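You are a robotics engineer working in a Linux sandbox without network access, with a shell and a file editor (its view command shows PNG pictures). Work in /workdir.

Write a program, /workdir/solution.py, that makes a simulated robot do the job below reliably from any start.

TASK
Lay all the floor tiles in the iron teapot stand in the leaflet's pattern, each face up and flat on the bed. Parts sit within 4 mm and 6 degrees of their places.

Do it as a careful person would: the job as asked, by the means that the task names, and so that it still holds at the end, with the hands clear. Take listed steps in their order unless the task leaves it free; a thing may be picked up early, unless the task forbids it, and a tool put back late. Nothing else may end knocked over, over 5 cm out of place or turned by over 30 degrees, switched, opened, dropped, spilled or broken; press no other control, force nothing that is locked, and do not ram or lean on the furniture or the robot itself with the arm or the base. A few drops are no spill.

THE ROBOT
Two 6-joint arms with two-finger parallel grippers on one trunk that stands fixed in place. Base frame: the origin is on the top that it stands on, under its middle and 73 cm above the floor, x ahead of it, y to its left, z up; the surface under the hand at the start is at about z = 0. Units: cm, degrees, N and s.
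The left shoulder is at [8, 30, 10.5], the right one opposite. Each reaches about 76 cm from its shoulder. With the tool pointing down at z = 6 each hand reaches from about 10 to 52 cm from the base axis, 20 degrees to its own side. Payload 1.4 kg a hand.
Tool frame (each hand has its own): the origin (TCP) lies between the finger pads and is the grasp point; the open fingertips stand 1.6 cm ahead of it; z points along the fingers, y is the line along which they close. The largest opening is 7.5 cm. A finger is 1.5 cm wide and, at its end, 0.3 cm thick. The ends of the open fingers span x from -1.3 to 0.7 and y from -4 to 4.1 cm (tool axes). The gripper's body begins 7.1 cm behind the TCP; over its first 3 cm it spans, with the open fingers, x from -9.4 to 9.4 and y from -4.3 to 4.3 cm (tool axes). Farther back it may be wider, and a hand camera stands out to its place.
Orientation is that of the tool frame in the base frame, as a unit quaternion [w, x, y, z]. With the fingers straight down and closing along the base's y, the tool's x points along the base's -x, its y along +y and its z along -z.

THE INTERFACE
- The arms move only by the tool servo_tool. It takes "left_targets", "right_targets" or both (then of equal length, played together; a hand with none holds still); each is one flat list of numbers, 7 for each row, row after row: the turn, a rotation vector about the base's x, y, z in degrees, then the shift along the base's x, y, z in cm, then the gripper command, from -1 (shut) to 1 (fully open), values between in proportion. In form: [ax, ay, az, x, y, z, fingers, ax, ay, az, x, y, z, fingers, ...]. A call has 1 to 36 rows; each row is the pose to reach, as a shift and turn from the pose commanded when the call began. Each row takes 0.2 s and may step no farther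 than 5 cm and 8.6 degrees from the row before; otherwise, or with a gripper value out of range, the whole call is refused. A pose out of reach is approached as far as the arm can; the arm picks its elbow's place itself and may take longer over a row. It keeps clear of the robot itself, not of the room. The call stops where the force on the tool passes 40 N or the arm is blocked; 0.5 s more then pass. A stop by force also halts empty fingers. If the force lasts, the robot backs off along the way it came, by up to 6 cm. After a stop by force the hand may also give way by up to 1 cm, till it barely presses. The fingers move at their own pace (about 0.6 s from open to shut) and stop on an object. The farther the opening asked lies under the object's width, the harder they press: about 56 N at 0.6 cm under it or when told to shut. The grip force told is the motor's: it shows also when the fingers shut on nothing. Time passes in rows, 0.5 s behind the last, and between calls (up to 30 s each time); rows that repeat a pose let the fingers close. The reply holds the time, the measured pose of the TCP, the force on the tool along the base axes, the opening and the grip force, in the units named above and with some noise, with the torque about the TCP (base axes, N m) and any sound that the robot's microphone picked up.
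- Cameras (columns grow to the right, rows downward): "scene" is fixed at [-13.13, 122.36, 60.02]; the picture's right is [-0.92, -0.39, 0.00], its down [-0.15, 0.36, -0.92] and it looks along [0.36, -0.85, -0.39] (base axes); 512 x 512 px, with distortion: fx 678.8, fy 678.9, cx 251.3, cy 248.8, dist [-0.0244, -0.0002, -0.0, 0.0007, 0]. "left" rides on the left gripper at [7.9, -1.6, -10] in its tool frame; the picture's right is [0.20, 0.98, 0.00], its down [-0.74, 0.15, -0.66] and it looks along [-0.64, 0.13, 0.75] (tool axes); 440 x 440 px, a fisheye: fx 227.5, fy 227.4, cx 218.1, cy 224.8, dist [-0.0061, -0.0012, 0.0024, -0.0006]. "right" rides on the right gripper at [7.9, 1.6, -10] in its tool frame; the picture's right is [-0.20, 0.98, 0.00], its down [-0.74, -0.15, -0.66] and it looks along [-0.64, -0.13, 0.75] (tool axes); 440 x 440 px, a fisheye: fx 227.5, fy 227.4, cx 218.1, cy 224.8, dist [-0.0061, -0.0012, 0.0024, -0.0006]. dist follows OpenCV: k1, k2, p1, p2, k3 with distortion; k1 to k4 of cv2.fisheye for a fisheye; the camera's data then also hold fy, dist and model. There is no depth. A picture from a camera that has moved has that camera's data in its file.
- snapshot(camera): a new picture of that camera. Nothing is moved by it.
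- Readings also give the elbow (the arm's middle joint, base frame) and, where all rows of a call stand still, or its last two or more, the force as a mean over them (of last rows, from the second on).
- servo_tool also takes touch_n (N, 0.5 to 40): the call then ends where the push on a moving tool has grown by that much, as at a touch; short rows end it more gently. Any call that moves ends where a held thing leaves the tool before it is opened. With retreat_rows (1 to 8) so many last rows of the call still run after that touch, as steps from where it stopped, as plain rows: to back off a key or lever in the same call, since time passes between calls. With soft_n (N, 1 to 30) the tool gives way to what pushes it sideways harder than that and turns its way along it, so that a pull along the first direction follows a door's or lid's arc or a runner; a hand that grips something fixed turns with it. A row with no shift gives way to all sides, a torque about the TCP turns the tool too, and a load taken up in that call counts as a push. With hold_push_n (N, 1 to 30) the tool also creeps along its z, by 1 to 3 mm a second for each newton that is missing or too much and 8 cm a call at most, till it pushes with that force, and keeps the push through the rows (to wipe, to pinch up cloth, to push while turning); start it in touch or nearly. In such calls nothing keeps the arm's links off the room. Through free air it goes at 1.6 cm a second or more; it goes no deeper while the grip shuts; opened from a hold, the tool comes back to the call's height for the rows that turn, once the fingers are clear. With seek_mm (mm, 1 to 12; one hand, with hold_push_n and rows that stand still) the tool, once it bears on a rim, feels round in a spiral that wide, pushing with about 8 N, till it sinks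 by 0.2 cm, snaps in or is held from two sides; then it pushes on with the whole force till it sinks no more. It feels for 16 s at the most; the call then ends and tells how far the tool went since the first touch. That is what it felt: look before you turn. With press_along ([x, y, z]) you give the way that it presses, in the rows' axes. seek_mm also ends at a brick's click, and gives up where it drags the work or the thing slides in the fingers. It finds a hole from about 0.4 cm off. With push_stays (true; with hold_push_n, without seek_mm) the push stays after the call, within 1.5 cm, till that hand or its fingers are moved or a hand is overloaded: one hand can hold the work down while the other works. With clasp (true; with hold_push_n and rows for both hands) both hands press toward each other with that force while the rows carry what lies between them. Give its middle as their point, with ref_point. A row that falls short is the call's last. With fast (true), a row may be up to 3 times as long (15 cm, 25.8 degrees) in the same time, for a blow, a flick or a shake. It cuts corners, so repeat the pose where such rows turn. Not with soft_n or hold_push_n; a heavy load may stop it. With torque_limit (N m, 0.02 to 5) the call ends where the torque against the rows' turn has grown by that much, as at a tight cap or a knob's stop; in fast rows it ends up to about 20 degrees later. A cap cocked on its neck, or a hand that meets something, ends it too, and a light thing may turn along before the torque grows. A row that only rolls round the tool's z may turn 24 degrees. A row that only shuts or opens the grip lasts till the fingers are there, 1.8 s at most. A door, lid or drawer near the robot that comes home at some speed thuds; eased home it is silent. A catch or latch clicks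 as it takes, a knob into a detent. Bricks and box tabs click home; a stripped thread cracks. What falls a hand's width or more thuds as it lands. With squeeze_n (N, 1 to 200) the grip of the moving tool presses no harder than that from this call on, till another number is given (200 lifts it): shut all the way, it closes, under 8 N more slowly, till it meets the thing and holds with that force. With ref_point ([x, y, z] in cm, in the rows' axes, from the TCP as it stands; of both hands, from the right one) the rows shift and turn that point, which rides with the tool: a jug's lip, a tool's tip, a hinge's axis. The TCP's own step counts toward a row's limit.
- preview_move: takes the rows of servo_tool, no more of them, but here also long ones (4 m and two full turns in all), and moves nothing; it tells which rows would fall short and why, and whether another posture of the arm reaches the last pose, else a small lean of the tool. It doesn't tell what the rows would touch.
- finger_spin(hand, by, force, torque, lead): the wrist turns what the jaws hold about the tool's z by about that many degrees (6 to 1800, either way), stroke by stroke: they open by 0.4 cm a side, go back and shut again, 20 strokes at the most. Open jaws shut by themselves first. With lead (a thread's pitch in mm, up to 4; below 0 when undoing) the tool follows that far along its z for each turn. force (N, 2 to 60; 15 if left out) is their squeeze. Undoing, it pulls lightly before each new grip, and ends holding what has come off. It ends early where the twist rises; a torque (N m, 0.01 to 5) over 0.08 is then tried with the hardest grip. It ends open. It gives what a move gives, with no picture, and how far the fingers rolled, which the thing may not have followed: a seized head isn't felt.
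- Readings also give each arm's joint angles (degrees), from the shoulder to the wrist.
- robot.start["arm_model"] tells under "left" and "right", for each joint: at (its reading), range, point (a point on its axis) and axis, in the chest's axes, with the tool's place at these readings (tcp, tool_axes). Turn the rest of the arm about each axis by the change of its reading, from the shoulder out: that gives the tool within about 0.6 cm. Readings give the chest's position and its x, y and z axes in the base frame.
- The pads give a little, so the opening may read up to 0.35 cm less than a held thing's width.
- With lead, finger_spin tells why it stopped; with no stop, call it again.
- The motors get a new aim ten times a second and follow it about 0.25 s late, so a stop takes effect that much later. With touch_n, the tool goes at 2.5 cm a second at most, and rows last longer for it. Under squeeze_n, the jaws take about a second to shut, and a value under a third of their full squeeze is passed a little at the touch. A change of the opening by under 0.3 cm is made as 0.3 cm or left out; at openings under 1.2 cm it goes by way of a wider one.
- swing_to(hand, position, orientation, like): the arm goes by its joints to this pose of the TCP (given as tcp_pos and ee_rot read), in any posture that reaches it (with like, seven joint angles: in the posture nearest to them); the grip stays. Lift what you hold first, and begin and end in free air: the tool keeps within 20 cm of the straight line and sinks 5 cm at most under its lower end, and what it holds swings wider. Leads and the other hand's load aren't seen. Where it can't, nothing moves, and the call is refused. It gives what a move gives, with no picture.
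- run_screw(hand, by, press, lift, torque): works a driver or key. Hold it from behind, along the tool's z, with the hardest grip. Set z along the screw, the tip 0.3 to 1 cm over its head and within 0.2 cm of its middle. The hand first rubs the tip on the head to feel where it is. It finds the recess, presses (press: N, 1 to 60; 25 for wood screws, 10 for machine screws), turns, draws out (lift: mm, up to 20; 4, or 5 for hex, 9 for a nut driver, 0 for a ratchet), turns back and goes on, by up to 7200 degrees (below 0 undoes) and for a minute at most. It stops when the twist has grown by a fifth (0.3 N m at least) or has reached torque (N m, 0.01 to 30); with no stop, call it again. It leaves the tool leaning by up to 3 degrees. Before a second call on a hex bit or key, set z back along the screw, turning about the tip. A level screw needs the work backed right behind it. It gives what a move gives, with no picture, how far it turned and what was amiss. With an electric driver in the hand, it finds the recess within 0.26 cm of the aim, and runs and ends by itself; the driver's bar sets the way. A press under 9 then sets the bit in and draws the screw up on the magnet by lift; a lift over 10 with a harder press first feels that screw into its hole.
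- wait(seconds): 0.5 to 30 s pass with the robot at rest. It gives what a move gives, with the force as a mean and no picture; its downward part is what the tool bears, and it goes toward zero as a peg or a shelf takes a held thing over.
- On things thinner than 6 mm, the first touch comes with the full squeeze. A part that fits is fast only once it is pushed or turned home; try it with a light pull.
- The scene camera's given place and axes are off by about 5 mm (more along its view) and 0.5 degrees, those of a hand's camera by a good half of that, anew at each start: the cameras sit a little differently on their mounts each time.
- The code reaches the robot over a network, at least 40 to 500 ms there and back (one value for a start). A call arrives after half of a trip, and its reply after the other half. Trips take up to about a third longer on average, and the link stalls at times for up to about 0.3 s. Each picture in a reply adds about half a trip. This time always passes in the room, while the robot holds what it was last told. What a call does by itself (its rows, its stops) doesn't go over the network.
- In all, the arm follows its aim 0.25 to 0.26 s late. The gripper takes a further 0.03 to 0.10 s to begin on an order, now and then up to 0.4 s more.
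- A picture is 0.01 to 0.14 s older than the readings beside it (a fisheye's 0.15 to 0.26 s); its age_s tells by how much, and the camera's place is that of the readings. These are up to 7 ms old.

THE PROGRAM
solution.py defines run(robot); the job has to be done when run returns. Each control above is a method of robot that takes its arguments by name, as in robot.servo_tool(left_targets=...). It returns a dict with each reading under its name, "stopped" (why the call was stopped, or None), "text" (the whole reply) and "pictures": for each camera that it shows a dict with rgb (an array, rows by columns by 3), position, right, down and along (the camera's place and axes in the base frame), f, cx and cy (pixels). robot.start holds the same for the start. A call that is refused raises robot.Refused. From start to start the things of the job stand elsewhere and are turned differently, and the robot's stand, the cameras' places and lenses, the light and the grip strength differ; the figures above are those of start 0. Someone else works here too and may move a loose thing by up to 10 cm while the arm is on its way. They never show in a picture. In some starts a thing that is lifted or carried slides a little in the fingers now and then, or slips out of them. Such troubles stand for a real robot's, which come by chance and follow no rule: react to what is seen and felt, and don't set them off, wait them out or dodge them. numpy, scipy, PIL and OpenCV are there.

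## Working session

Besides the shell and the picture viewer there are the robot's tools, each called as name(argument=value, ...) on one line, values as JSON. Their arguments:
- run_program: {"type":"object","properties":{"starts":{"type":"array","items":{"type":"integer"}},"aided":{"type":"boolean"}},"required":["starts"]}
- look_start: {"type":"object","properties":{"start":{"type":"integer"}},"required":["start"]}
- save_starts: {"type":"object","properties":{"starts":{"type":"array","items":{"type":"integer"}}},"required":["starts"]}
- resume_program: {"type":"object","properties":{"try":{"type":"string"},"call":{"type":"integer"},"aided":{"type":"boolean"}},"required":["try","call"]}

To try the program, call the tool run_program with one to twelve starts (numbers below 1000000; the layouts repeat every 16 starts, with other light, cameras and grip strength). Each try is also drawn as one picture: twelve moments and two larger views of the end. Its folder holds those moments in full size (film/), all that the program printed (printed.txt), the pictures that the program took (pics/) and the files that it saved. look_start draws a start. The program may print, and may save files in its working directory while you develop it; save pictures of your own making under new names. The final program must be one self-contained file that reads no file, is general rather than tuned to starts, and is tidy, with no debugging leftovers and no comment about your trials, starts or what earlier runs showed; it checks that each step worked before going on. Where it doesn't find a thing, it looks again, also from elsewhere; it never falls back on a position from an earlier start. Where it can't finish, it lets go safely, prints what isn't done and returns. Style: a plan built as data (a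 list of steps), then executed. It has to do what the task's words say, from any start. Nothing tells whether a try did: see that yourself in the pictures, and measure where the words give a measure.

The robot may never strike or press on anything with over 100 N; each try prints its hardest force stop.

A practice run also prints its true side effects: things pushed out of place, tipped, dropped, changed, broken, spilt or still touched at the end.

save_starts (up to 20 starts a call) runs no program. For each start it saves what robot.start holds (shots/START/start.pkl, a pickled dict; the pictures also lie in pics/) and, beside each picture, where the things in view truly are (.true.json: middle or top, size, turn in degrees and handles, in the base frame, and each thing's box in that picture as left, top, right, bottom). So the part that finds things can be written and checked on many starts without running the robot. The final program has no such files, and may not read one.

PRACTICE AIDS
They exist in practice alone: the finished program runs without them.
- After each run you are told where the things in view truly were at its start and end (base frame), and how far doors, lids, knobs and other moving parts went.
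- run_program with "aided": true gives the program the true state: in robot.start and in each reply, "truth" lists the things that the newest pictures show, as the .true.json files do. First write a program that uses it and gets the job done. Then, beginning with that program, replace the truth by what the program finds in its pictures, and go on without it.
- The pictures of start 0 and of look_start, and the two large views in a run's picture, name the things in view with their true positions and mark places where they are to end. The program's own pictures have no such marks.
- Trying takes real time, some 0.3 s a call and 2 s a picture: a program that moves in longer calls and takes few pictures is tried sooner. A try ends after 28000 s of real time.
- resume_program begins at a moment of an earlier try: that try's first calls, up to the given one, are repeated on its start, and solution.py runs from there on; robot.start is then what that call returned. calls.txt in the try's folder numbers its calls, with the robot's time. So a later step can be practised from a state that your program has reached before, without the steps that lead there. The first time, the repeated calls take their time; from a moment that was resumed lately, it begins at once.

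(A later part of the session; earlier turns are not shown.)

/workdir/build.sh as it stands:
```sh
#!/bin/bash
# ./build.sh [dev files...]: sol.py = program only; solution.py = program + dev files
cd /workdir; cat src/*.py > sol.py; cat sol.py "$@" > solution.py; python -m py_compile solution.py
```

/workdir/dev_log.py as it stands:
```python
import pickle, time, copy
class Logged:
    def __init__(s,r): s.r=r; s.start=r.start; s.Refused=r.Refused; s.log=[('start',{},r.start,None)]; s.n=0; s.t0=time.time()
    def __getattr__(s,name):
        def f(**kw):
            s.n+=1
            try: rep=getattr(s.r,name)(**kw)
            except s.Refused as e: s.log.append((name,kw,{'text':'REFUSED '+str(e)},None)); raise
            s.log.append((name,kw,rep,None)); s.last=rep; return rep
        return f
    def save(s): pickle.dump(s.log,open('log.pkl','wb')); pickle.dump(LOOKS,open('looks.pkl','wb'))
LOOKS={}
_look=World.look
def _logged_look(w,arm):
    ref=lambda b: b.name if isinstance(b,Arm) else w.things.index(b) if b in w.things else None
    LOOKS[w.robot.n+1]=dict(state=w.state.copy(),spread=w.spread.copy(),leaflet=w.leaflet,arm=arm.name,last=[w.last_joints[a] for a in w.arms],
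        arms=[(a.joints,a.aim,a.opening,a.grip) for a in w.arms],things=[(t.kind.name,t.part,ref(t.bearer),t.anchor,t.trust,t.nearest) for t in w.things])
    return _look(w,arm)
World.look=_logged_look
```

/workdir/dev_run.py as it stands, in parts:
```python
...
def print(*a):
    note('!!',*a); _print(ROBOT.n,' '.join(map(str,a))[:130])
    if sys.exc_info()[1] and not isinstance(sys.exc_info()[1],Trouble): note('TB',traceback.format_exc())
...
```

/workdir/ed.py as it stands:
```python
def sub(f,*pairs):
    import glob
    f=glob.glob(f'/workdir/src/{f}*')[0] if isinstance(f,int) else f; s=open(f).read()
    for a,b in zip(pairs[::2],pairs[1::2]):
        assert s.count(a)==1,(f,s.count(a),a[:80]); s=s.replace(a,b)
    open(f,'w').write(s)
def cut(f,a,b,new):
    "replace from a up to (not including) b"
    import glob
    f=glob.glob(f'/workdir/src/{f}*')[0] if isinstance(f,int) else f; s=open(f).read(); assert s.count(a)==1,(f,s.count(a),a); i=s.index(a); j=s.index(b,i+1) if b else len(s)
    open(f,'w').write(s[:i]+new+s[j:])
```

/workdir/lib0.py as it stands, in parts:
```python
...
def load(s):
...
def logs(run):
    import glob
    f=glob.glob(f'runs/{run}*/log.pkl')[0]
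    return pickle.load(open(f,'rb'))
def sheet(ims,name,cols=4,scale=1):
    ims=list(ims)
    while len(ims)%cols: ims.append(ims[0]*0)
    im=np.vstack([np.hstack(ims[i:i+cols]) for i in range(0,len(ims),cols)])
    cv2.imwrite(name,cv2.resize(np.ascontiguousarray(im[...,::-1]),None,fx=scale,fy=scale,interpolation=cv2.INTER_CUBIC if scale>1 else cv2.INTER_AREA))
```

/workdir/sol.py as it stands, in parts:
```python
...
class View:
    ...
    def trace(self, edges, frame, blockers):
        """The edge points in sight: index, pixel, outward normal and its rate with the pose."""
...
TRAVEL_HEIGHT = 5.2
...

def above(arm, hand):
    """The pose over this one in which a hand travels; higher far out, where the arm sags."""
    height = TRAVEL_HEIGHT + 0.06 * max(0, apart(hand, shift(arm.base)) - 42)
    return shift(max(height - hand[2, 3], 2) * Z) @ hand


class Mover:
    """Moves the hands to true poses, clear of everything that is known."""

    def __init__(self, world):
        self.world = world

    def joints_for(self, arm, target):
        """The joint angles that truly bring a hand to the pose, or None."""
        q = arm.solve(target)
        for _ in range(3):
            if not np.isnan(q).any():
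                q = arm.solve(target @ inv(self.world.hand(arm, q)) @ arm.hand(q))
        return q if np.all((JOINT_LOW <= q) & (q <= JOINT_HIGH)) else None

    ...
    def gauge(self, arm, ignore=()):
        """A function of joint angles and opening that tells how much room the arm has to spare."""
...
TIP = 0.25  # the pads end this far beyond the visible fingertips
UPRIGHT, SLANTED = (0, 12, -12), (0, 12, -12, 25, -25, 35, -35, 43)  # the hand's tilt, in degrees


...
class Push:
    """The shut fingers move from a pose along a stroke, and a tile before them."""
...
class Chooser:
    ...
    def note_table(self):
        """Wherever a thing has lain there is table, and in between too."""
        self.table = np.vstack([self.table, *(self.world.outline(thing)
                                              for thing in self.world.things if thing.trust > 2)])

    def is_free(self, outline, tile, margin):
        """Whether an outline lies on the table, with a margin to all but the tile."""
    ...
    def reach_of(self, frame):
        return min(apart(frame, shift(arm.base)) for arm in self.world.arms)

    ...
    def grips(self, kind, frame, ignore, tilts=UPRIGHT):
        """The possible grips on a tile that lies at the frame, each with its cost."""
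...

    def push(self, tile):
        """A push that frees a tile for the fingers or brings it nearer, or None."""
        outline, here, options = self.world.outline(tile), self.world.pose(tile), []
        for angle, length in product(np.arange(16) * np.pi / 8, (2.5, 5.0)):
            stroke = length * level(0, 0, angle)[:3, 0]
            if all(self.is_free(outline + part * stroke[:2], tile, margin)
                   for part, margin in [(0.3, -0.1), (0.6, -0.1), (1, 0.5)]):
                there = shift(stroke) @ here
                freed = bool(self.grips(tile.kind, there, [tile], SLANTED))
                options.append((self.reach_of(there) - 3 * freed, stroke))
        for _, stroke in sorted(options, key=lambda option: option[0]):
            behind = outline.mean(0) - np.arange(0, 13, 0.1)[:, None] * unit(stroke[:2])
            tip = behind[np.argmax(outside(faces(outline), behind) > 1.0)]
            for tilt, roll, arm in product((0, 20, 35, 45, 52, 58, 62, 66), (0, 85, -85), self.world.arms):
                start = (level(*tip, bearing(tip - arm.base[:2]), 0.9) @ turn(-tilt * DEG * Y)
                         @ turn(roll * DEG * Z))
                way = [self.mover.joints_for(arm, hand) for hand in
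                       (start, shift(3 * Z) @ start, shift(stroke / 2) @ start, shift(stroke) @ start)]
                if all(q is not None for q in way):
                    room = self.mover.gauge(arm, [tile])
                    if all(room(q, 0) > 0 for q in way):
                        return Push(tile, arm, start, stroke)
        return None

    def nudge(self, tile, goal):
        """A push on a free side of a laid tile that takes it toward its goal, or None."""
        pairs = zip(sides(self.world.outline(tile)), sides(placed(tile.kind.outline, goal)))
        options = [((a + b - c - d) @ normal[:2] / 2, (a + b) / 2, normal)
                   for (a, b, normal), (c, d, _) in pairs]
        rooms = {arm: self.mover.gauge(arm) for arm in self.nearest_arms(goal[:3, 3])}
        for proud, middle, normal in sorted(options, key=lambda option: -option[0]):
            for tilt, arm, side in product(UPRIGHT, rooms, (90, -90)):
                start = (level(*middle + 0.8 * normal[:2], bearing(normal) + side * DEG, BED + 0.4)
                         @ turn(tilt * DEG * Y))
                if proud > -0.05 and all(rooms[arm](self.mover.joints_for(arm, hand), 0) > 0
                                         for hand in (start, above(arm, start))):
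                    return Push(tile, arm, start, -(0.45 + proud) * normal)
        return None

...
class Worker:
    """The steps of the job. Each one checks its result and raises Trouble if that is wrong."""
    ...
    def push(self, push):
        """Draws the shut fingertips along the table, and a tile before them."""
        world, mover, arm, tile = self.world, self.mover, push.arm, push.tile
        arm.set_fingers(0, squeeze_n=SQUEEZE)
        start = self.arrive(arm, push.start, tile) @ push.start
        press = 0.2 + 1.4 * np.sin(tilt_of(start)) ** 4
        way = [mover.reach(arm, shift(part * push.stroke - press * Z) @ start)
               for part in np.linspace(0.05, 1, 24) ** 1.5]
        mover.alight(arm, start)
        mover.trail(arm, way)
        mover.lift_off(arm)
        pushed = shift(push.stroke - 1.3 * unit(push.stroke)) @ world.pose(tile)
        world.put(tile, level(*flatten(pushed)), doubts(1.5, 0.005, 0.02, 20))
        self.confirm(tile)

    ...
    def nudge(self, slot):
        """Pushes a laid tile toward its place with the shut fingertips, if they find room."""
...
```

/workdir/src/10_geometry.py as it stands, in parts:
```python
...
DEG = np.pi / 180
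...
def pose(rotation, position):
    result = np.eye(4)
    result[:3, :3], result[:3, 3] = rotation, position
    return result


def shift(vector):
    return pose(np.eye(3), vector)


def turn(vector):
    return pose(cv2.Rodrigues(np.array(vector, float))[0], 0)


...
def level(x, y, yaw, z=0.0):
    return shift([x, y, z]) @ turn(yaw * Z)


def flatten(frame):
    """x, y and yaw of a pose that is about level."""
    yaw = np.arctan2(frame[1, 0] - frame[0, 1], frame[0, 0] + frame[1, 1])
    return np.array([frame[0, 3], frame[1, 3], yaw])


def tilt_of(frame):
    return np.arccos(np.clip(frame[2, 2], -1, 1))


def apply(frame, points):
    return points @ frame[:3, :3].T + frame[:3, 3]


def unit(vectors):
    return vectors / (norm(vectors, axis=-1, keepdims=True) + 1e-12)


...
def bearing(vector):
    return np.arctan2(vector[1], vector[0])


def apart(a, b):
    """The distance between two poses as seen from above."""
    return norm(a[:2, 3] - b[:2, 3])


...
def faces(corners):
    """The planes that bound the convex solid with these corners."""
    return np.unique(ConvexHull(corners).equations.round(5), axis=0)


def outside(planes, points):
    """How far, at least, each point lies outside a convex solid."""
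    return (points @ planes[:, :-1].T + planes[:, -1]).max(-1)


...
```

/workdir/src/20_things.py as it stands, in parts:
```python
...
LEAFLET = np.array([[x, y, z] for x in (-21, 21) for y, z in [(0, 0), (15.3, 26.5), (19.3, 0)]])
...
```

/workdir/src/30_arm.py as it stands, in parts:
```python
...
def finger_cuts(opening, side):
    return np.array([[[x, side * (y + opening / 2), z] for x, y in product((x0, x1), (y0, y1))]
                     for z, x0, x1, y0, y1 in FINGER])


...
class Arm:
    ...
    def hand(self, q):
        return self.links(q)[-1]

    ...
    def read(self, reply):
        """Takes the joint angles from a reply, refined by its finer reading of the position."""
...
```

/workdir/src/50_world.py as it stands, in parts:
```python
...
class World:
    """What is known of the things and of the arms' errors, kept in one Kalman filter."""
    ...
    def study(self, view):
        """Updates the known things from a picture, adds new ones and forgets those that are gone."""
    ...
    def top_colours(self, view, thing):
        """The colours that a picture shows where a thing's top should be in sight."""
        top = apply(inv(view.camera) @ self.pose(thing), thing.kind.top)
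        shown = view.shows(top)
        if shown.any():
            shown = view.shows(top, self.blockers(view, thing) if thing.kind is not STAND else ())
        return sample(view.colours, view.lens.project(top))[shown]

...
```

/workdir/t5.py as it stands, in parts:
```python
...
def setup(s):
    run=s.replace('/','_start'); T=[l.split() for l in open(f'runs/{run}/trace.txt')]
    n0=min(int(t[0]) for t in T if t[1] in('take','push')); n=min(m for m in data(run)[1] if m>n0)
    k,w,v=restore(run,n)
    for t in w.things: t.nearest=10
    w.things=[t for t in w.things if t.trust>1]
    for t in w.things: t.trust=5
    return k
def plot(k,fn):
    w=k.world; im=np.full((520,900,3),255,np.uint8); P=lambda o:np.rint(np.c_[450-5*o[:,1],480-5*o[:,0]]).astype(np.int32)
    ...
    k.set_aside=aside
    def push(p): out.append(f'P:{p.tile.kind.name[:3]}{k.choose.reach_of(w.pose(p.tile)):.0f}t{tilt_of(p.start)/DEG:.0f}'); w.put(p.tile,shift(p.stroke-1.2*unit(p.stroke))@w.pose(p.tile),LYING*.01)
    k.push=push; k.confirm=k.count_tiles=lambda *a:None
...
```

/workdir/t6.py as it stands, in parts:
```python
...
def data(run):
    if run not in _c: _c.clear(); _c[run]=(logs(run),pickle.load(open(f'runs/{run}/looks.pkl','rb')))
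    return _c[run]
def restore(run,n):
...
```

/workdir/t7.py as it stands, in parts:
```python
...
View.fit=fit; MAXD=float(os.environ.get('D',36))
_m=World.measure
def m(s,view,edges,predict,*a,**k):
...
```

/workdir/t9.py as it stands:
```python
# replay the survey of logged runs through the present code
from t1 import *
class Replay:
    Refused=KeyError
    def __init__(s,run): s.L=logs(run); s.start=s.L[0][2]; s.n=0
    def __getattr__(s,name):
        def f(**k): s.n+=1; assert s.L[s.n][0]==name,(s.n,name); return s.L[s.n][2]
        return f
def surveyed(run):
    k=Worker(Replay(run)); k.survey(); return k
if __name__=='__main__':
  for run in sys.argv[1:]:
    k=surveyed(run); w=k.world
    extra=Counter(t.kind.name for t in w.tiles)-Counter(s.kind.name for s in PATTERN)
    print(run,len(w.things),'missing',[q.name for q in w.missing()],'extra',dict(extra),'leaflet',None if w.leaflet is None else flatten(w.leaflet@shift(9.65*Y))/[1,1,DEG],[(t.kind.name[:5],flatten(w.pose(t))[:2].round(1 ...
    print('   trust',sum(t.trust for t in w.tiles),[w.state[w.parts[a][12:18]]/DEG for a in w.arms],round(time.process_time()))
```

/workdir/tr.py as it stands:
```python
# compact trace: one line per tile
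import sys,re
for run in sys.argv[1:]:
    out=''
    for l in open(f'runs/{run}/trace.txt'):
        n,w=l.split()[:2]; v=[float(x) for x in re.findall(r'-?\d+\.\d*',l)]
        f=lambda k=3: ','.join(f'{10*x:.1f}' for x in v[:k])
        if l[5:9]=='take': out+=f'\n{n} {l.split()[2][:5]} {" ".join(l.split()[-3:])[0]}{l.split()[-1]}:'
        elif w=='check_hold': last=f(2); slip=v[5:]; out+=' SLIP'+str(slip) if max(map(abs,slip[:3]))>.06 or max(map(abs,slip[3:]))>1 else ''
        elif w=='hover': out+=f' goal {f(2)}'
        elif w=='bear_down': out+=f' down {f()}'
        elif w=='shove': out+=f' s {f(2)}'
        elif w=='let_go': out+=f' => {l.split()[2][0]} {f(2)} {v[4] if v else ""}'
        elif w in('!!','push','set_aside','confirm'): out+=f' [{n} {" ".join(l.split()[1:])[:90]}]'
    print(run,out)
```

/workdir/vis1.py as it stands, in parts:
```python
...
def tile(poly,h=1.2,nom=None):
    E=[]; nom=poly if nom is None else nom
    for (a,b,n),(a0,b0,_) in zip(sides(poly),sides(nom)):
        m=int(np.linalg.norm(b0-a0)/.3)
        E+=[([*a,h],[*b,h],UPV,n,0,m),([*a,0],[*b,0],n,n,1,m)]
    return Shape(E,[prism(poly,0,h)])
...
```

View /workdir/v/m3.png

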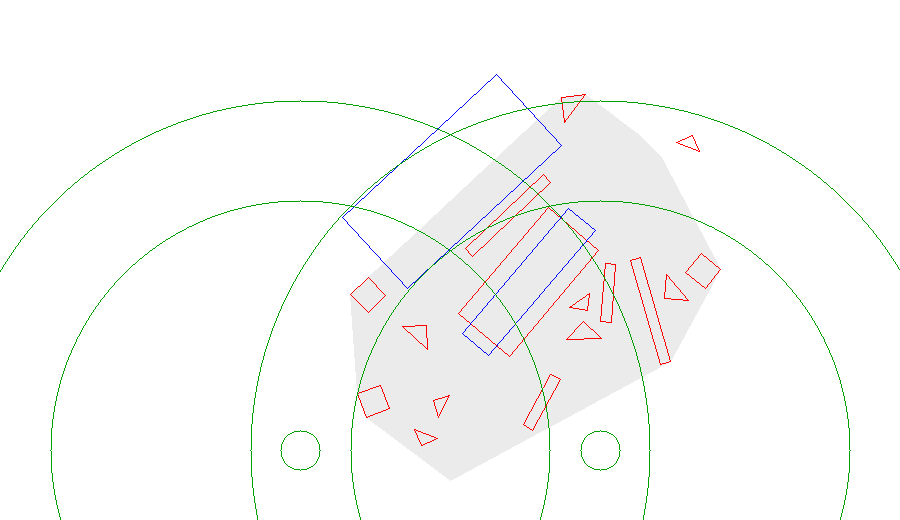

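View /workdir/v/m2.png

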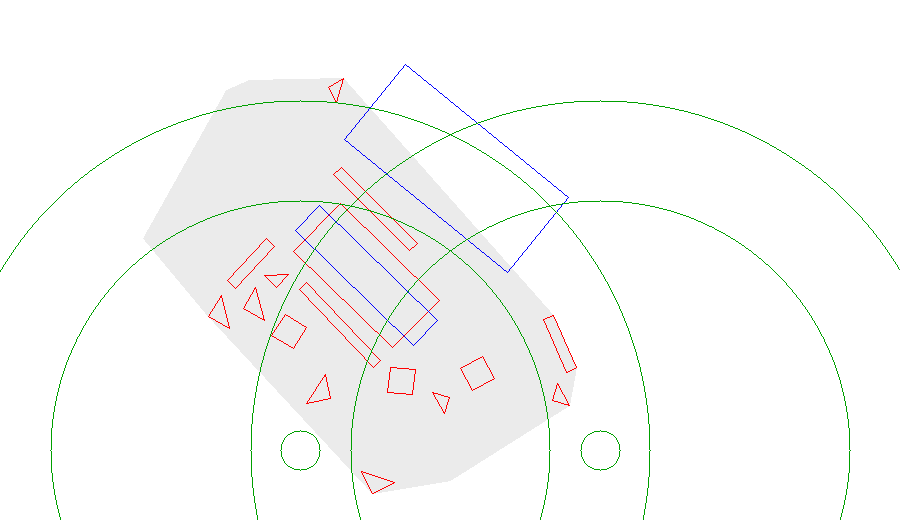

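```bash
cd /workdir && cat t1.py lib0.py && ls shots/3 shots/3/pics && ls runs | tr '\n' ' '
```

```text
import os; os.environ['OMP_NUM_THREADS']='1'; os.environ['OPENBLAS_NUM_THREADS']='1'
from sol import *
from lib0 import *
import sys,time
np.set_printoptions(precision=2,suppress=True,linewidth=200)
class Fake:
    def __init__(s,start): s.start=start
def overlay(w,v,sc=2):
    im=cv2.resize(v.rgb.astype(np.uint8),None,fx=sc,fy=sc,interpolation=cv2.INTER_CUBIC)
    for t in w.things:
        P=apply(inv(v.camera)@w.pose(t),t.kind.border)
        for p in v.lens.project(P)[P[:,2]>0]: cv2.circle(im,tuple(int(x) for x in ((p+.5)*sc-.5)*16),14,(0,255,0) if t.seen_in is v else (255,0,255),-1,cv2.LINE_AA,4)
    for p in v.lens.project(apply(inv(w.mount(v.arm)),FINGER_EDGES.points)) if v.opening>7.3 else []: cv2.circle(im,tuple(int(x) for x in ((p+.5)*sc-.5)*16),10,(255,255,0),-1,cv2.LINE_AA,4)
    return im[:int(320*sc)]
def colours(v,sc=2):
    pal=np.array([[160,160,160],[0,160,0],[255,120,0],[255,255,255],[0,0,0],[0,0,255],[255,0,255]],np.uint8)
    return cv2.resize(pal[v.colours]//(2-v.clear[...,None]),None,fx=sc,fy=sc,interpolation=cv2.INTER_NEAREST)[:int(320*sc)]
def replay(run):
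    L=logs(run); r=Fake(L[0][2]); arms=[Arm(r,'left',1),Arm(r,'right',-1)]; w=World(r,arms); V=[]
    for name,kw,rep,_ in L[1:]:
        if name=='servo_tool':
            for a in arms:
                k=a.name+'_targets'
                if k in kw:
                    row=np.array(kw[k][-7:]); t=a.aim@inv(TCP_TO_HAND); a.read(rep)
                    a.aim=pose(turn(row[:3]*DEG)[:3,:3]@t[:3,:3],t[:3,3]+row[3:6])@TCP_TO_HAND
        elif name=='snapshot' and kw['camera']!='scene':
            a=[a for a in arms if a.name==kw['camera']][0]; V.append(View(a,w.lenses[a],rep['pictures'][a.name]['rgb']))
    return w,V
def truth(s):
    T={}
    for k in (s%16,s%16+16,s%16+32,s%16+48):
        try: d,t=load(k)
        except Exception: continue
        for th in t: T[(th['name'],tuple(np.round(th['centre'])))]=th
    return list(T.values())
def report(w,s):
    T=truth(s)
    for t in w.things:
        f=flatten(w.pose(t)); th=min(T,key=lambda th:norm(f[:2]-th['centre'][:2]))
        print(f'{t.kind.name:15s}',t.trust,f[:2],'err',f[:2]-th['centre'][:2],round(wrap(f[2]-th['yaw']*DEG,t.kind.period)/DEG,1),th['name'][:12])
if __name__=='__main__':
    s=int(sys.argv[1]); w,V=replay(f'008_start{s}'); ims=[]
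    for v in V[1::5]: w.find_fingers(v); print(v.arm.name,w.state[w.parts[v.arm][:6]]/[1,1,1,DEG,DEG,DEG])
    w.belief=.05
    for v in V: w.study(v)
    w.belief=1
    t0=time.time(); w.find_leaflet(V); print('leaflet',time.time()-t0,w.leaflet_score,flatten(w.leaflet@shift(9.65*Y))/[1,1,DEG]); w.things=[w.stand]
    for v in V:
        t0=time.time(); w.study(v); print(round(time.time()-t0,1),len(w.things),sum(t.seen_in is v for t in w.things),end=' | '); ims.append(overlay(w,v,1))
    print(); report(w,s)
    for a in w.arms: print((w.state[w.parts[a]].reshape(6,6)/np.array([[1,1,1,DEG,DEG,DEG]]*2+[[DEG]*6]*4)))
    sheet(ims,'v/a.png',6,.62)
import pickle, json, numpy as np, cv2
def load(s):
    d=pickle.load(open(f'shots/{s}/start.pkl','rb'))
    t={}
    allt=[]
    for c in ['scene','left','right']:
        for th in json.load(open(f'shots/{s}/pics/000_{c}.true.json'))['things']:
            key=(th['name'],tuple(th.get('centre',th.get('top'))))
            if key not in t: t[key]=th; allt.append(th)
    return d,allt
def logs(run):
    import glob
    f=glob.glob(f'runs/{run}*/log.pkl')[0]
    return pickle.load(open(f,'rb'))
def sheet(ims,name,cols=4,scale=1):
    ims=list(ims)
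    while len(ims)%cols: ims.append(ims[0]*0)
    im=np.vstack([np.hstack(ims[i:i+cols]) for i in range(0,len(ims),cols)])
    cv2.imwrite(name,cv2.resize(np.ascontiguousarray(im[...,::-1]),None,fx=scale,fy=scale,interpolation=cv2.INTER_CUBIC if scale>1 else cv2.INTER_AREA))
shots/3:
pics
start.pkl

shots/3/pics:
000_left.json
000_left.png
000_left.true.json
000_right.json
000_right.png
000_right.true.json
000_scene.json
000_scene.png
000_scene.true.json
003_start0 004_start0 004_start15 005_start15 006_start15 008_start10 008_start12 008_start13 008_start2 008_start7 009_start0 010_start2 011_start0 012_start11 012_start15 012_start5 012_start8 013_start11 013_start15 013_start5 013_start8 014_start8 015_start0 015_start10 015_start11 015_start13 015_start14 015_start17 015_start2 015_start3 015_start4 015_start5 015_start7 015_start8 
```

```bash
cd /workdir && python - <<'E'
from ed import *
sub('t5.py',"    for t in w.things: t.trust=5\n","    for t in w.things: t.trust=5\n    k.choose.note_table()\n")
E
cat > a15.py <<'E'
from t5 import *
k=setup('015/2'); w=k.world; c=k.choose; m=k.mover
t=max(w.tiles,key=lambda t:c.reach_of(w.pose(t))); print(flatten(w.pose(t)),w.outline(t), flatten(w.leaflet))
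arm=w.arms[0]
outline=w.outline(t)
def parts(q):
    balls=m.balls(arm,q)[4:]; cuts=np.hstack([finger_cuts(0,s) for s in (1,-1)]); tips=apply(w.hand(arm,q),np.vstack([*cuts,*(cuts[1:]+cuts[:-1])/2]))
    L=faces(LEAFLET)@inv(w.leaflet); W=np.array([[0,-1,0,LEAFLET[:,1].max()]])@inv(w.leaflet)
    return np.array([(balls[:,2]-balls[:,3]).min()-.8,tips[:,2].min()-.1,(outside(L,balls[:,:3])-balls[:,3]).min()-1.3,outside(L,tips).min()-.6,outside(W,tips).min()-.6])
for ang in (135,157.5,180):
    stroke=5*level(0,0,ang*DEG)[:3,0]
    behind = outline.mean(0) - np.arange(0, 13, 0.1)[:, None] * unit(stroke[:2])
    tip = behind[np.argmax(outside(faces(outline), behind) > 1.0)]
    print(ang,tip,norm(tip-arm.base[:2]))
    for tilt,roll in product((52,58,62,66,70,75),(0,60,85,-60,-85)):
        start=(level(*tip, bearing(tip - arm.base[:2]), 0.9) @ turn(-tilt * DEG * Y) @ turn(roll * DEG * Z))
        way=[m.joints_for(arm,h) for h in (start,shift(3*Z)@start,shift(stroke/2)@start,shift(stroke)@start)]
        if way[0] is not None: print('  ',tilt,roll,way[0]/DEG,way[1] is not None,np.min([parts(q) for q in way if q is not None],axis=0))
E
python a15.py; cat shots/2/pics/000_scene.true.json | python -c "
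import json,sys
for t in json.load(sys.stdin)['things']: print(t)" | grep -i -E "leaf|cream|small" | cut -c1-250
```

```text
[78.32 23.3  -0.27] [[75.64 22.77]
 [80.36 21.47]
 [78.65 24.48]] [54.94  4.93 -2.26]
135 [80.83 20.29] 75.45828770035517
   66 85 [ 2.69 78.32 34.32 -1.28 86.68 82.56] True [-0.21  0.58 -5.61  1.63  8.06]
   66 -85 [ 11.37  78.3   34.26  -1.21  94.61 -83.82] True [-0.21  0.58 -5.79 -3.5   8.04]
   70 60 [ 3.26 77.66 35.37 -5.71 87.12 58.04] True [-2.84  0.37 -5.47  1.24  8.14]
   70 85 [  2.65  76.58  41.65 -10.9   86.55  82.83] True [-0.91  0.57 -5.69  1.59  8.07]
   70 -60 [ 10.79  77.64  35.32  -5.65  94.21 -59.3 ] True [-2.84  0.37 -6.49 -3.15  8.07]
   70 -85 [ 11.41  76.56  41.61 -10.83  94.79 -84.08] True [-0.91  0.57 -5.74 -3.6   8.05]
   75 0 [  7.02  75.43  39.55 -12.72  90.68  -0.62] True [-6.34  0.23 -2.99  0.26  8.2 ]
   75 60 [  3.22  75.84  43.87 -17.4   87.    58.35] True [-3.91  0.28 -4.89  1.05  8.13]
   75 85 [  2.62  76.43  46.96 -21.07  86.42  83.19] True [-1.79  0.24 -5.91  1.58  8.08]
   75 -60 [ 10.84  75.81  43.84 -17.35  94.38 -59.59] True [-3.91  0.28 -6.6  -3.32  8.08]
   75 -85 [ 11.45  76.4   46.93 -21.01  94.98 -84.42] True [-1.79  0.24 -6.12 -3.64  8.07]
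157.5 [81.54 21.53] 76.01414174329524
   66 85 [ 1.73 82.52 25.73  3.1  86.72 82.56] False [-0.21  0.58 -5.59  1.93  8.29]
   66 -85 [ 10.33  82.53  25.64   3.18  94.58 -83.85] False [-0.21  0.58 -5.43 -2.88  8.27]
   70 60 [ 2.3  81.55 27.43 -1.66 87.16 58.04] False [-2.84  0.37 -5.47  1.59  8.37]
   70 85 [ 1.7  79.32 36.03 -8.01 86.59 82.83] True [-0.91  0.57 -5.69  1.78  8.3 ]
   70 -60 [  9.76  81.54  27.36  -1.59  94.18 -59.32] False [-2.84  0.37 -5.84 -2.48  8.3 ]
   70 -85 [ 10.37  79.3   35.98  -7.95  94.76 -84.11] True [-0.91  0.57 -5.72 -2.75  8.28]
   75 0 [ 6.03 78.49 33.33 -9.55 90.69 -0.64] True [-6.34  0.23 -2.42  0.57  8.43]
   75 60 [  2.26  78.33  38.74 -14.76  87.04  58.35] True [-3.91  0.28 -4.87  1.4   8.36]
   75 85 [  1.67  78.63  42.38 -18.69  86.46  83.19] True [-1.79  0.24 -5.89  1.41  8.31]
   75 -60 [  9.81  78.31  38.7  -14.71  94.35 -59.61] True [-3.91  0.28 -6.05 -2.58  8.31]
   75 -85 [ 10.42  78.6   42.34 -18.63  94.94 -84.45] True [-1.79  0.24 -6.11 -2.56  8.3 ]
180 [80.71 22.91] 75.05066795989396
   62 85 [ 0.72 79.8  27.72  7.87 86.82 82.26] False [ 0.49  0.59 -4.22  1.25  9.79]
   62 -85 [  9.38  79.8   27.64   7.95  94.46 -83.59] False [ 0.49  0.59 -5.6  -2.64  9.76]
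   66 60 [ 1.3  79.02 29.    3.33 87.22 57.77] False [-1.97  0.38 -4.47  1.09  9.88]
   66 85 [ 0.69 76.11 38.85 -3.59 86.67 82.52] True [-0.21  0.58 -4.47  1.13  9.79]
   66 -60 [  8.8   79.02  28.93   3.39  94.08 -59.09] False [-1.97  0.38 -5.14 -2.21  9.79]
   66 -85 [  9.43  76.09  38.8   -3.53  94.65 -83.83] True [-0.21  0.58 -5.43 -2.78  9.78]
   70 0 [ 5.05 77.42 30.98 -1.11 90.66 -0.66] True [-5.2   0.25 -1.58  0.27  9.9 ]
   70 60 [ 1.26 75.53 39.72 -7.92 87.1  58.01] True [-2.84  0.37 -4.77  1.1   9.88]
   70 85 [  0.65  74.89  45.16 -12.7   86.53  82.79] True [-0.91  0.57 -4.75  1.11  9.8 ]
   70 -60 [  8.84  75.51  39.68  -7.87  94.24 -59.31] True [-2.84  0.37 -5.33 -2.36  9.8 ]
   70 -85 [  9.47  74.86  45.13 -12.64  94.83 -84.09] True [-0.91  0.57 -4.75 -2.44  9.79]
   75 0 [  5.05  73.6   43.31 -14.63  90.69  -0.65] True [-6.34  0.23 -2.35  0.07  9.94]
   75 60 [  1.23  74.25  47.16 -19.09  86.98  58.32] True [-3.91  0.28 -4.47  1.07  9.87]
   75 85 [  0.62  75.    49.97 -22.63  86.4   83.15] True [-1.79  0.24 -4.77  1.13  9.81]
   75 -60 [  8.89  74.23  47.13 -19.04  94.41 -59.61] True [-3.91  0.28 -5.44 -2.5   9.81]
   75 -85 [  9.51  74.97  49.94 -22.58  95.01 -84.44] True [-1.79  0.24 -4.98 -2.39  9.81]
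{'name': 'small triangle tile', 'centre': [59.3, 37.5, 0.6], 'size': [4.6, 2.4, 1.2], 'yaw': 122.0, 'tilt': 0, 'foot_top_z': [0.0, 1.2], 'box': [140, 294, 155, 307]}
{'name': 'small triangle tile', 'centre': [79.0, 23.8, 0.6], 'size': [4.6, 2.4, 1.2], 'yaw': 122.0, 'tilt': 0, 'foot_top_z': [0.0, 1.2], 'box': [49, 276, 64, 287]}
{'name': 'small triangle tile', 'centre': [18.0, -21.3, 0.6], 'size': [4.6, 2.4, 1.2], 'yaw': 29.0, 'tilt': 0, 'foot_top_z': [0.0, 1.2], 'box': [242, 178, 251, 184]}
{'name': 'small triangle tile', 'centre': [17.2, 1.6, 0.6], 'size': [4.6, 2.4, 1.2], 'yaw': -150.0, 'tilt': 0, 'foot_top_z': [0.0, 1.2], 'box': [270, 204, 281, 212]}
{'name': 'tile leaflet', 'centre': [63.9, -0.7, 13.3], 'size': [42.0, 19.3, 26.5], 'yaw': -131.0, 'tilt': 0, 'foot_top_z': [0.0, 26.5], 'box': [22, 117, 182, 271]}
```

```bash
cd /workdir && python - <<'E'
import re
s=open('a15.py').read()
s=s[:s.index('for ang in')]+'''
for ang in (90,112.5,135,157.5,180,202.5):
    stroke=5*level(0,0,ang*DEG)[:3,0]
    behind = outline.mean(0) - np.arange(0, 13, 0.1)[:, None] * unit(stroke[:2])
    tip = behind[np.argmax(outside(faces(outline), behind) > 1.0)]
    print(ang,tip,norm(tip-arm.base[:2])); R=[]
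    for tilt,roll,hd in product((52,58,62,64,66,68,70),(85,-85,95,-95,105,-105),(0,-15,-22,-28,-35,-42)):
        start=(level(*tip, bearing(tip - arm.base[:2])+hd*DEG, 0.9) @ turn(-tilt * DEG * Y) @ turn(roll * DEG * Z))
        way=[m.joints_for(arm,h) for h in (start,shift(2*Z)@start,shift(stroke/2)@start,shift(stroke)@start)]
        if all(q is not None for q in way): p=np.min([parts(q) for q in way],axis=0); R.append((p.min(),tilt,roll,hd,way[0]/DEG,p))
    for r in sorted(R,key=lambda r:-r[0])[:4]: print('  ',*r[1:])
'''
open('a15.py','w').write(s)
E
python a15.py; python - <<'E'
from lib0 import *
d,t=load(2)
sheet([d['pictures']['scene']['rgb'][100:350,0:250]],'v/a.png',1,3)
E
```

```text
[78.32 23.3  -0.27] [[75.64 22.77]
 [80.36 21.47]
 [78.65 24.48]] [54.94  4.93 -2.26]
90 [78.21 21.01] 72.7725348622143
   62 -85 -35 [   1.52   70.67   44.53    6.91   55.66 -107.35] [ 0.49  0.59  0.08  0.07 10.81]
   58 -85 -35 [   1.93   73.56   35.23   17.62   57.53 -109.53] [ 1.18  0.6   0.05  0.01 10.8 ]
   64 -85 -35 [   1.33   69.88   47.95    2.06   54.79 -106.15] [ 0.14  0.58  0.07 -0.01 10.81]
   66 -85 -35 [   1.16   69.4    50.84   -2.62   53.96 -104.9 ] [-0.21  0.58  0.05 -0.09 10.82]
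112.5 [79.13 20.69] 73.7234221685638
   66 -85 -42 [  -0.34   79.59   29.15   12.78   46.61 -110.95] [-0.21  0.58 -0.37  0.62  9.83]
   68 -85 -42 [  -0.52   77.97   34.36    6.73   45.63 -109.32] [-0.56  0.58 -0.41  0.63  9.84]
   62 -85 -35 [   1.76   75.21   35.37   11.49   55.73 -107.28] [ 0.49  0.59 -0.7  -0.31  9.9 ]
   64 -85 -35 [   1.58   73.83   39.96    6.05   54.86 -106.09] [ 0.14  0.58 -0.71 -0.31  9.9 ]
135 [80.83 20.29] 75.45828770035517
   68 -85 -35 [   1.54   81.59   27.94    5.64   53.41 -103.41] [-0.56  0.58 -1.66  0.38  8.34]
   70 -85 -35 [   1.4    80.11   32.9    -0.21   52.7  -102.03] [-0.91  0.57 -1.79  0.38  8.35]
   70 -95 -35 [   1.23   79.73   35.38   -2.25   52.55 -112.13] [-1.5   0.39 -1.99  0.32  8.31]
   64 -85 -28 [   3.68   79.1    29.97    7.89   62.58 -100.62] [ 0.14  0.58 -2.54 -0.65  8.28]
157.5 [81.54 21.53] 76.01414174329524
   70 -95 -35 [   0.29   83.58   27.49    1.79   52.6  -112.12] [-1.5   0.39 -1.53  1.    8.56]
   66 -85 -28 [  2.58  81.27  27.38   6.13  62.   -99.65] [-0.21  0.58 -2.3   0.11  8.52]
   66 -95 -28 [   2.42   79.84   31.95    3.03   61.86 -109.74] [-0.78  0.58 -2.41  0.29  8.56]
   68 -85 -28 [  2.46  79.46  32.96   0.16  61.43 -98.65] [-0.56  0.58 -2.42  0.05  8.52]
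180 [80.71 22.91] 75.05066795989396
   66 -85 -35 [  -0.31   80.32   28.63    8.58   54.16 -104.79] [-0.21  0.58 -0.22  0.79 10.09]
   68 -85 -35 [  -0.47   78.68   33.89    2.65   53.39 -103.47] [-0.56  0.58 -0.35  0.7  10.1 ]
   66 -95 -35 [  -0.51   79.21   32.54    5.86   53.99 -114.92] [-0.78  0.58 -0.35  0.78 10.07]
   70 -85 -35 [  -0.61   77.79   37.67   -2.61   52.68 -102.09] [-0.91  0.57 -0.44  0.6  10.1 ]
202.5 [80.25 23.75] 74.50995924569418
   64 -85 -35 [  -0.79   78.35   30.8    10.68   54.94 -106.08] [ 0.14  0.58  0.39 -0.03 10.97]
   66 -85 -35 [  -0.97   76.73   35.95    4.88   54.12 -104.83] [-0.21  0.58  0.4  -0.09 10.98]
   62 -95 -28 [   1.01   73.97   40.19    5.05   63.05 -111.73] [-0.06  0.59 -0.48 -0.48 10.94]
   64 -95 -28 [   0.87   73.08   43.86    0.12   62.4  -110.79] [-0.42  0.58 -0.51 -0.51 10.94]
```

View /workdir/v/a.png

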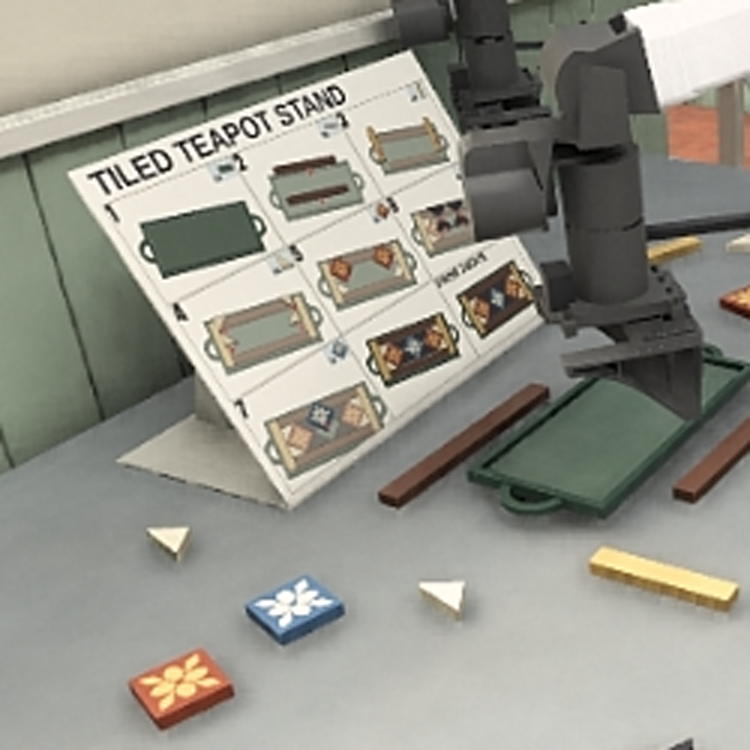

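```bash
cd /workdir && python - <<'E'
from ed import *
cut(60,'def above(arm, hand):','class Mover:','''def above(arm, hand):
    """The pose over this one in which a hand travels; higher far out, where the arm sags."""
    out = (hand[:3, 3] - arm.base) * [1, 1, 0]
    far = max(0, norm(out) - 42)
    return shift(max(TRAVEL_HEIGHT + 0.06 * far - hand[2, 3], 2) * Z - 0.025 * far * unit(out)) @ hand


''')
cut(70,'    def push(self, tile):','    def nudge(self, tile, goal):','''    def strokes(self, tile):
        """The free ways to push a tile: how far out that leaves it, where to begin and the stroke."""
        outline, here = self.world.outline(tile), self.world.pose(tile)
        for angle, length in product(np.arange(16) * np.pi / 8, (1.5, 4.0)):
            along = level(0, 0, angle)[:3, 0]
            if all(self.is_free(outline + part * length * along[:2], tile, margin)
                   for part, margin in [(0.4, -0.1), (0.8, -0.1), (1.2, 0.5)]):
                there = shift(length * along) @ here
                freed = bool(self.grips(tile.kind, there, [tile], SLANTED))
                behind = outline.mean(0) - np.arange(0, 13, 0.1)[:, None] * along[:2]
                tip = behind[np.argmax(outside(faces(outline), behind) > RUN_UP)]
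                yield self.reach_of(there) - 3 * freed, tip, (RUN_UP + length) * along

    def push(self, tile):
        """The easiest push that frees a tile for the fingers or brings it nearer, or None."""
        rooms = {arm: self.mover.gauge(arm, [tile]) for arm in self.world.arms}
        options = [(cost + (tilt / 45) ** 3 + abs(veer) / 40 + abs(roll) / 500, arm, stroke,
                    level(*tip, bearing(tip - arm.base[:2]) + veer * DEG, 0.9)
                    @ turn(-tilt * DEG * Y) @ turn(roll * DEG * Z))
                   for (cost, tip, stroke), arm, tilt, veer, roll in product(
                       self.strokes(tile), rooms, PUSHING, (0, 18, -18, 35, -35), (0, 85, -85))]
        least, best = np.inf, None
        for cost, arm, stroke, start in sorted(options, key=lambda option: option[0]):
            if cost < least and self.mover.joints_for(arm, start) is not None:
                way = (start, above(arm, start), shift(stroke / 2) @ start, shift(stroke) @ start)
                tight = -min(0, *(rooms[arm](self.mover.joints_for(arm, hand), 0) for hand in way))
                if tight < 1 and cost + 6 * tight < least:
                    least, best = cost + 6 * tight, Push(tile, arm, start, stroke)
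        return best

''')
sub(70,"UPRIGHT, SLANTED = (0, 12, -12), (0, 12, -12, 25, -25, 35, -35, 43)  # the hand's tilt, in degrees\n",'''RUN_UP = 1.0  # a push begins this far behind a tile
# The hand's tilts, in degrees.
UPRIGHT = (0, 12, -12)
SLANTED = (*UPRIGHT, 25, -25, 35, -35, 43)
PUSHING = (0, 20, 35, 45, 52, 58, 62, 64, 66, 68)
''')
sub(80,"shift(push.stroke - 1.3 * unit(push.stroke))","shift(push.stroke - RUN_UP * unit(push.stroke))")
sub('t5.py',"t{tilt_of(p.start)/DEG:.0f}')","t{tilt_of(p.start)/DEG:.0f}{p.stroke[:2].round().astype(int)}')")
E
./build.sh dev_log.py dev_run.py && (python t5.py 015/2 015/3 015/4 015/5 & python t5.py 015/17 015/7 015/14 015/13 015/10; wait)
```

```text
015/17 11s P:blu59t35[-5 -2] blu55l35> P:sho59t35[-5  0] sho55l-25> P:sma66t45[-5  2] sma62l43> P:lar72t62[-5  0] P:lar69t52[-5  0] P:lar65t45[-5  0] P:lar61t35[-5  0] P:lar57t35[-5  0] lar53l-25> | l l l l l l l l12 l red21r0> l l l l12 lar26r-12> l l
015/2 17s lar52l25> sma53l-25> P:blu64t45[-5  0] blu60l35> P:red72t62[-5 -2] P:red68t52[-5  0] P:red64t45[-5  0] red60l35> P:sma73t64[-2 -1] P:sma71t62[-5  0] P:sma68t52[-5  2] P:sma64t45[-5  0] sma60l35> | l l-12 l r l l l sma14r-12> l l l l l lar12l-25> l P:lar17t0[-1  2] l l
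015/7 11s P:lar53t20[-4  4] P:sma56t35[-5  2] P:sma53t20[-5  0] P:sma49t20[-5  0] P:sho57t35[-5  2] sho53r-25> P:red65t45[-5  0] P:red61t35[-5 -2] red58r35> | r r r r r r r r r r r r-12 r12 lar31l12> r r
015/14 7s sma57l35> P:red67t52[-5  0] red64l43> P:sho69t58[-5  2] P:sho66t45[-5  0] P:sho62t35[-5  0] P:sho58t35[-5  0] sho54l35> | l l l l l l r12 sma35r0> r12 l l-12 l l l-12 l12 l
015/3 14s sho55r35> lar57r35> P:sma61t35[-5  0] P:sma57t35[-5  0] sma53r25> P:sma64t45[-5  2] P:sma61t35[-5  2] P:sma57t35[-5  2] P:sma53t20[-5  2] P:lar70t58[-5  0] P:lar66t52[-5 -2] P:lar62t35[-5  0] P:lar59t35[-5  0] lar55r35> | r r-12 r sho15r-12> r r r sma25l35> r r-12 r red34l0> r r r r r r12
015/13 4s lar53r25> lon53r-25> sma53r25> sma57r35> red60r43> | r r r r l12 r12 r r r r r r r r r
015/4 6s lar51r25> sho53r-25> P:lar68t45[-5 -2] P:lar64t45[-2 -5] lar63r43> | r r r r r r r r-12 r red36l-12> r r r r lar10l-25> r r
015/10 4s P:lar55t20[-5  2] P:lar51t20[-4  4] | r r r r r r sma11r-25> r r12 r r r r r r12 r
015/5 4s P:sho58t35[-4  4] sho54r35> P:sma61t35[-4  4] sma57r35> | r r-12 r r r r r r r-12 r r r12 r12 r
```

```bash
cd /workdir && python - <<'E'
from ed import *
cut('t9.py','class Replay:','def surveyed','''class Replay:
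    Refused=KeyError
    def __init__(s,run): s.L=logs(run); s.start=s.L[0][2]; s.P=[n for n,l in enumerate(s.L) if l[0]=='snapshot']
    def servo_tool(s,**k): return s.L[s.P[0]-1][2]
    def snapshot(s,**k): return s.L[s.P.pop(0)][2]
Worker.count_tiles=lambda s:None
''')
cut('t7.py','_m=World.measure','ims=[]','''_m=World.sight
def m(s,view,thing,*a,**k):
    near=norm((s.pose(thing)-view.camera)[:3,3])<MAXD; r=_m(s,view,thing,*a,**k)
    if thing.kind.name.startswith(PRE) and near: print('   ->',r)
    return r
World.sight=m
''')
open('tr.py','w').write('''# compact trace: one line per tile
import sys,re
for run in sys.argv[1:]:
    out=''
    for l in open(f'runs/{run.replace("/","_start")}/trace.txt'):
        if not l[:4].strip().isdigit(): out+='\\n'+l.rstrip()[:150] if 'solution' in l or not l.startswith(' ') else ''; continue
        n,w=l.split()[:2]; v=[float(x) for x in re.findall(r'-?\\d+\\.\\d*',l)]
        f=lambda k=3: ','.join(f'{10*x:.1f}' if i<2 else f'{10*x:.0f}' for i,x in enumerate(v[:k]))
        if l[5:9]=='take': out+=f'\\n{n} {l.split()[2][:5]} {" ".join(l.split()[-3:])[0]}{l.split()[-1]}:'; ins=False
        elif w=='check_hold': slip=v[5:]; out+=' SLIP'+str(slip) if max(map(abs,slip[:3]))>.1 or max(map(abs,slip[3:]))>1.5 else ''; last=f()
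        elif w=='hover': out+=f' goal {f(2)}'; ins=True
        elif w in('sink','unload','slide') and v and ins: out+=f' {w[:2]} {f()}'
        elif w=='let_go': out+=f' | {last} => {f(2)} {v[4]:.1f}' if v else ' ok'
        elif w=='push': out+=f'\\n{n} push {l.split()[2][:5]} {v[0]:.0f},{v[1]:.0f} t{l.split("tilt")[1].split()[0]} {v[-3]:.0f},{v[-2]:.0f}'
        elif w=='confirm' and l[5]==' ': out+=f' [c {l.split()[2][:5]} '+(f'{v[0]:.1f},{v[1]:.1f}]' if v else ']')
        elif w in('!!','nudge'): out+=f' [{n} {" ".join(l.split(":",1)[-1].split()[(w=="nudge"):])[:90]}]'
        elif w=='inspect': out+='\\n'+l.strip()
    print(run,out)
''')
E
(python t9.py 015_start2 015_start5 015_start0 & python t9.py 015_start3 015_start17 015_start14; wait)
```

```text
015_start2 15 missing ['blue flower'] extra {} leaflet [  62.44   -1.13 -129.3 ] []
   trust 87 [array([ 0.24,  0.19,  0.54,  1.57, -0.72,  0.77]), array([ 0.05, -0.03,  0.88,  2.91,  1.94,  1.21])] 76
015_start5 17 missing [] extra {'large triangle': 1} leaflet [ 63.62 -32.24 -88.73] [('large', [36.2, -10.3], 8), ('large', [43.9, 0.9], 6), ('large', [33.6, 95.9], 1), ('large', [45.5, -53.5], 7), ('large', [23.4, -69.2], 2), ('small', [56.4, -64.4], 2)]
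   trust 87 [array([-0.27,  0.22,  0.07,  1.03,  1.66, -0.36]), array([ 0.51, -0.07,  0.13, -1.29, -1.51,  0.85])] 163
015_start0 16 missing [] extra {} leaflet [ 61.68   7.72 -85.58] []
   trust 117 [array([-1.72, -0.26,  0.58,  2.69, -1.9 ,  1.61]), array([ 1.92,  0.14,  0.48, -1.56,  1.59, -1.32])] 241
015_start3 15 missing ['small triangle'] extra {} leaflet [ 59.85  -0.37 -47.26] []
   trust 80 [array([ 0.91,  0.34,  0.74, -2.72, -1.03,  1.22]), array([-1.2 ,  0.02, -0.06,  1.65,  0.15,  1.39])] 111
015_start17 15 missing ['small triangle', 'large triangle', 'blue flower'] extra {'long border': 1} leaflet [  54.44   -4.48 -130.13] [('long ', [26.7, 37.2], 9), ('long ', [-9.2, 23.4], 1), ('large', [77.5, 30.3], 1), ('long ', [48.6, 9.7], 3)]
   trust 79 [array([-1.61,  0.58,  0.61,  0.38, -1.09, -3.29]), array([ 1.49,  0.11, -0.2 , -2.33, -0.26, -2.11])] 203
015_start14 16 missing [] extra {} leaflet [  64.52   -3.77 -132.85] []
   trust 104 [array([-0.73, -0.5 ,  0.8 , -0.26, -0.32,  0.49]), array([ 0.4 ,  0.24,  0.17, -1.44, -1.61, -0.23])] 263
```

```bash
cd /workdir && cat > t8.py <<'E'
# re-study every look from its saved state; stats on which near things fail to be sighted, and on big jumps
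from t6 import *
for run in sys.argv[1:]:
  run=run.replace('/','_start'); L,K=data(run); C=Counter(); D={}; J=[]; t0=time.process_time()
  for n in K:
    k,w,v=restore(run,n); rel=lambda t: inv(w.pose(w.stand))@w.pose(t) if t in w.laid else w.pose(t); old={t:rel(t) for t in w.things}; w.study(v)
    for t in old:
        if t in w.laid and apart(old[t],rel(t))>.15: J.append(f'{n}{t.kind.name[:3]}{apart(old[t],rel(t)):.2f}')
        if t in w.things and w.top_colours(v,t).size>.6*len(t.kind.top) and norm((w.pose(t)-v.camera)[:3,3])<25:
            key=t.kind.name[:5]+'-'+('held' if isinstance(t.bearer,Arm) else 'laid' if t.bearer else 'loose'); C[key,t.seen_in is v]+=1
            if t.seen_in is not v: D.setdefault(key,[]).append(n)
        if t not in w.things: J.append(f'{n}lost-{t.kind.name[:3]}')
    J+=[f'{n}new-{t.kind.name[:3]}' for t in w.things if t not in old]
  print(run,f'{(time.process_time()-t0)/len(K):.1f}s/look',*[f'{key} {C[key,True]} miss {len(D[key])} {D[key][:4]};' for key in sorted(D)],'\n jumps',*J)
E
(python t8.py 015/8 & python t8.py 015/10; wait)
```

```text
015_start8 0.2s/look stand-loose 52 miss 4 [611, 617, 633, 640]; 
 jumps 62new-sho 157new-lar 325lon0.16 356sma0.15 390lon0.15 425sma0.29 427sma0.57 434sma0.56 491red0.15 491sma0.62 506sma0.54 510sma0.56 516sma0.57 524lar0.23 524sma0.56 539sma0.51 547lar0.18 555sma0.48 555red0.25 570sma0.51 574sma0.54 587lar0.21 587sma0.55 602lar0.36 602sma0.56 608sma0.55 611sma0.56 617sma0.57 633lar0.18 633sma0.56 640lar0.48 640sma0.56
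015_start10 0.2s/look blue -held 4 miss 1 [668]; small-laid 74 miss 1 [482]; 
 jumps 48lost-lar 58new-lar 74new-lar 87new-lar 137new-lon 284sma0.17 371sho0.17 520lar0.18 520red0.18 569lon0.30 619lar0.15 675lar0.34 675lar0.34
```

```bash
cd /workdir && ls runs/015_start8 | head -20; RAW=1 B="(200,480,280,600)" S=1 D=22 python t7.py 015/8:small:425 015/8:small:427 015/8:large:640 015/10:large:675 | cut -c1-170
```

```text
calls.txt
film
film.png
log.pkl
looks.pkl
pics
printed.txt
solution.py
trace.txt
015/8:small:425 grain 2.8
  fit [ 31.4  -24.37   1.41] sup 0.97 doubt 1.6 [ 0.01 -0.   -0.01  0.    0.01 -0.08] tone [0.34 0.09 0.02] d 15   -> True
  fit [ 36.68 -24.12   1.42] sup 0.68 doubt 1.7 [-0.22 -0.18 -0.01 -0.   -0.01 -0.88] tone [0.23 0.14 0.02] d 16  fit [ 36.68 -24.12   1.42] sup 1.00 doubt 3.4 [ 0.18  0.
015/8:small:427 grain 2.4
  fit [ 31.42 -24.36   1.41] sup 1.00 doubt 0.4 [ 0.   -0.01  0.01  0.01 -0.02 -0.11] tone [0.33 0.08 0.03] d 20   -> True
015/8:large:640 grain 2.4
  fit [ 32.49 -30.7    1.41] sup 0.89 doubt 2.1 [-0.1  -0.08 -0.01 -0.03  0.02 -0.6 ] tone [-0.73  0.01 -0.04] d 15  fit [ 32.49 -30.7    1.41] sup 0.86 doubt 4.0 [-0.1  
  fit [ 35.94 -30.75   1.42] sup 0.61 doubt 1.6 [ 0.13 -0.09  0.   -0.01 -0.01 -0.38] tone [-0.75  0.01 -0.05] d 16  fit [ 35.94 -30.75   1.42] sup 0.66 doubt 3.1 [ 0.15 
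  fit [ 32.7  -37.75   1.42] sup 1.00 doubt 1.6 [ 0.16  0.    0.01 -0.   -0.   -0.57] tone [-0.89  0.01 -0.04] d 18   -> True
  fit [ 36.18 -37.56   1.42] sup 0.73 doubt 1.3 [ 0.01 -0.03  0.   -0.02  0.   -0.85] tone [-0.78  0.01 -0.05] d 18  fit [ 36.18 -37.56   1.42] sup 0.71 doubt 2.5 [ 0.01 
015/10:large:675 grain 3.3
  fit [ 29.36 -33.79   1.41] sup 0.66 doubt 1.8 [-0.06  0.   -0.   -0.02 -0.   -0.35] tone [-0.83 -0.   -0.04] d 16  fit [ 29.36 -33.79   1.41] sup 0.64 doubt 3.6 [-0.06 
  fit [ 32.93 -33.57   1.42] sup 0.67 doubt 1.4 [-0.01  0.13 -0.   -0.01  0.   -0.12] tone [-0.85 -0.01 -0.04] d 17  fit [ 32.93 -33.57   1.42] sup 0.69 doubt 2.8 [-0.02 
  fit [ 29.45 -40.96   1.42] sup 0.74 doubt 1.5 [ 0.07 -0.06  0.    0.01  0.01  0.39] tone [-0.98  0.   -0.04] d 19  fit [ 29.45 -40.96   1.42] sup 0.77 doubt 2.9 [ 0.09 
  fit [ 33.04 -40.52   1.42] sup 0.95 doubt 1.2 [-0.03 -0.04  0.   -0.    0.01 -0.52] tone [-1.   -0.01 -0.05] d 19   -> True
```

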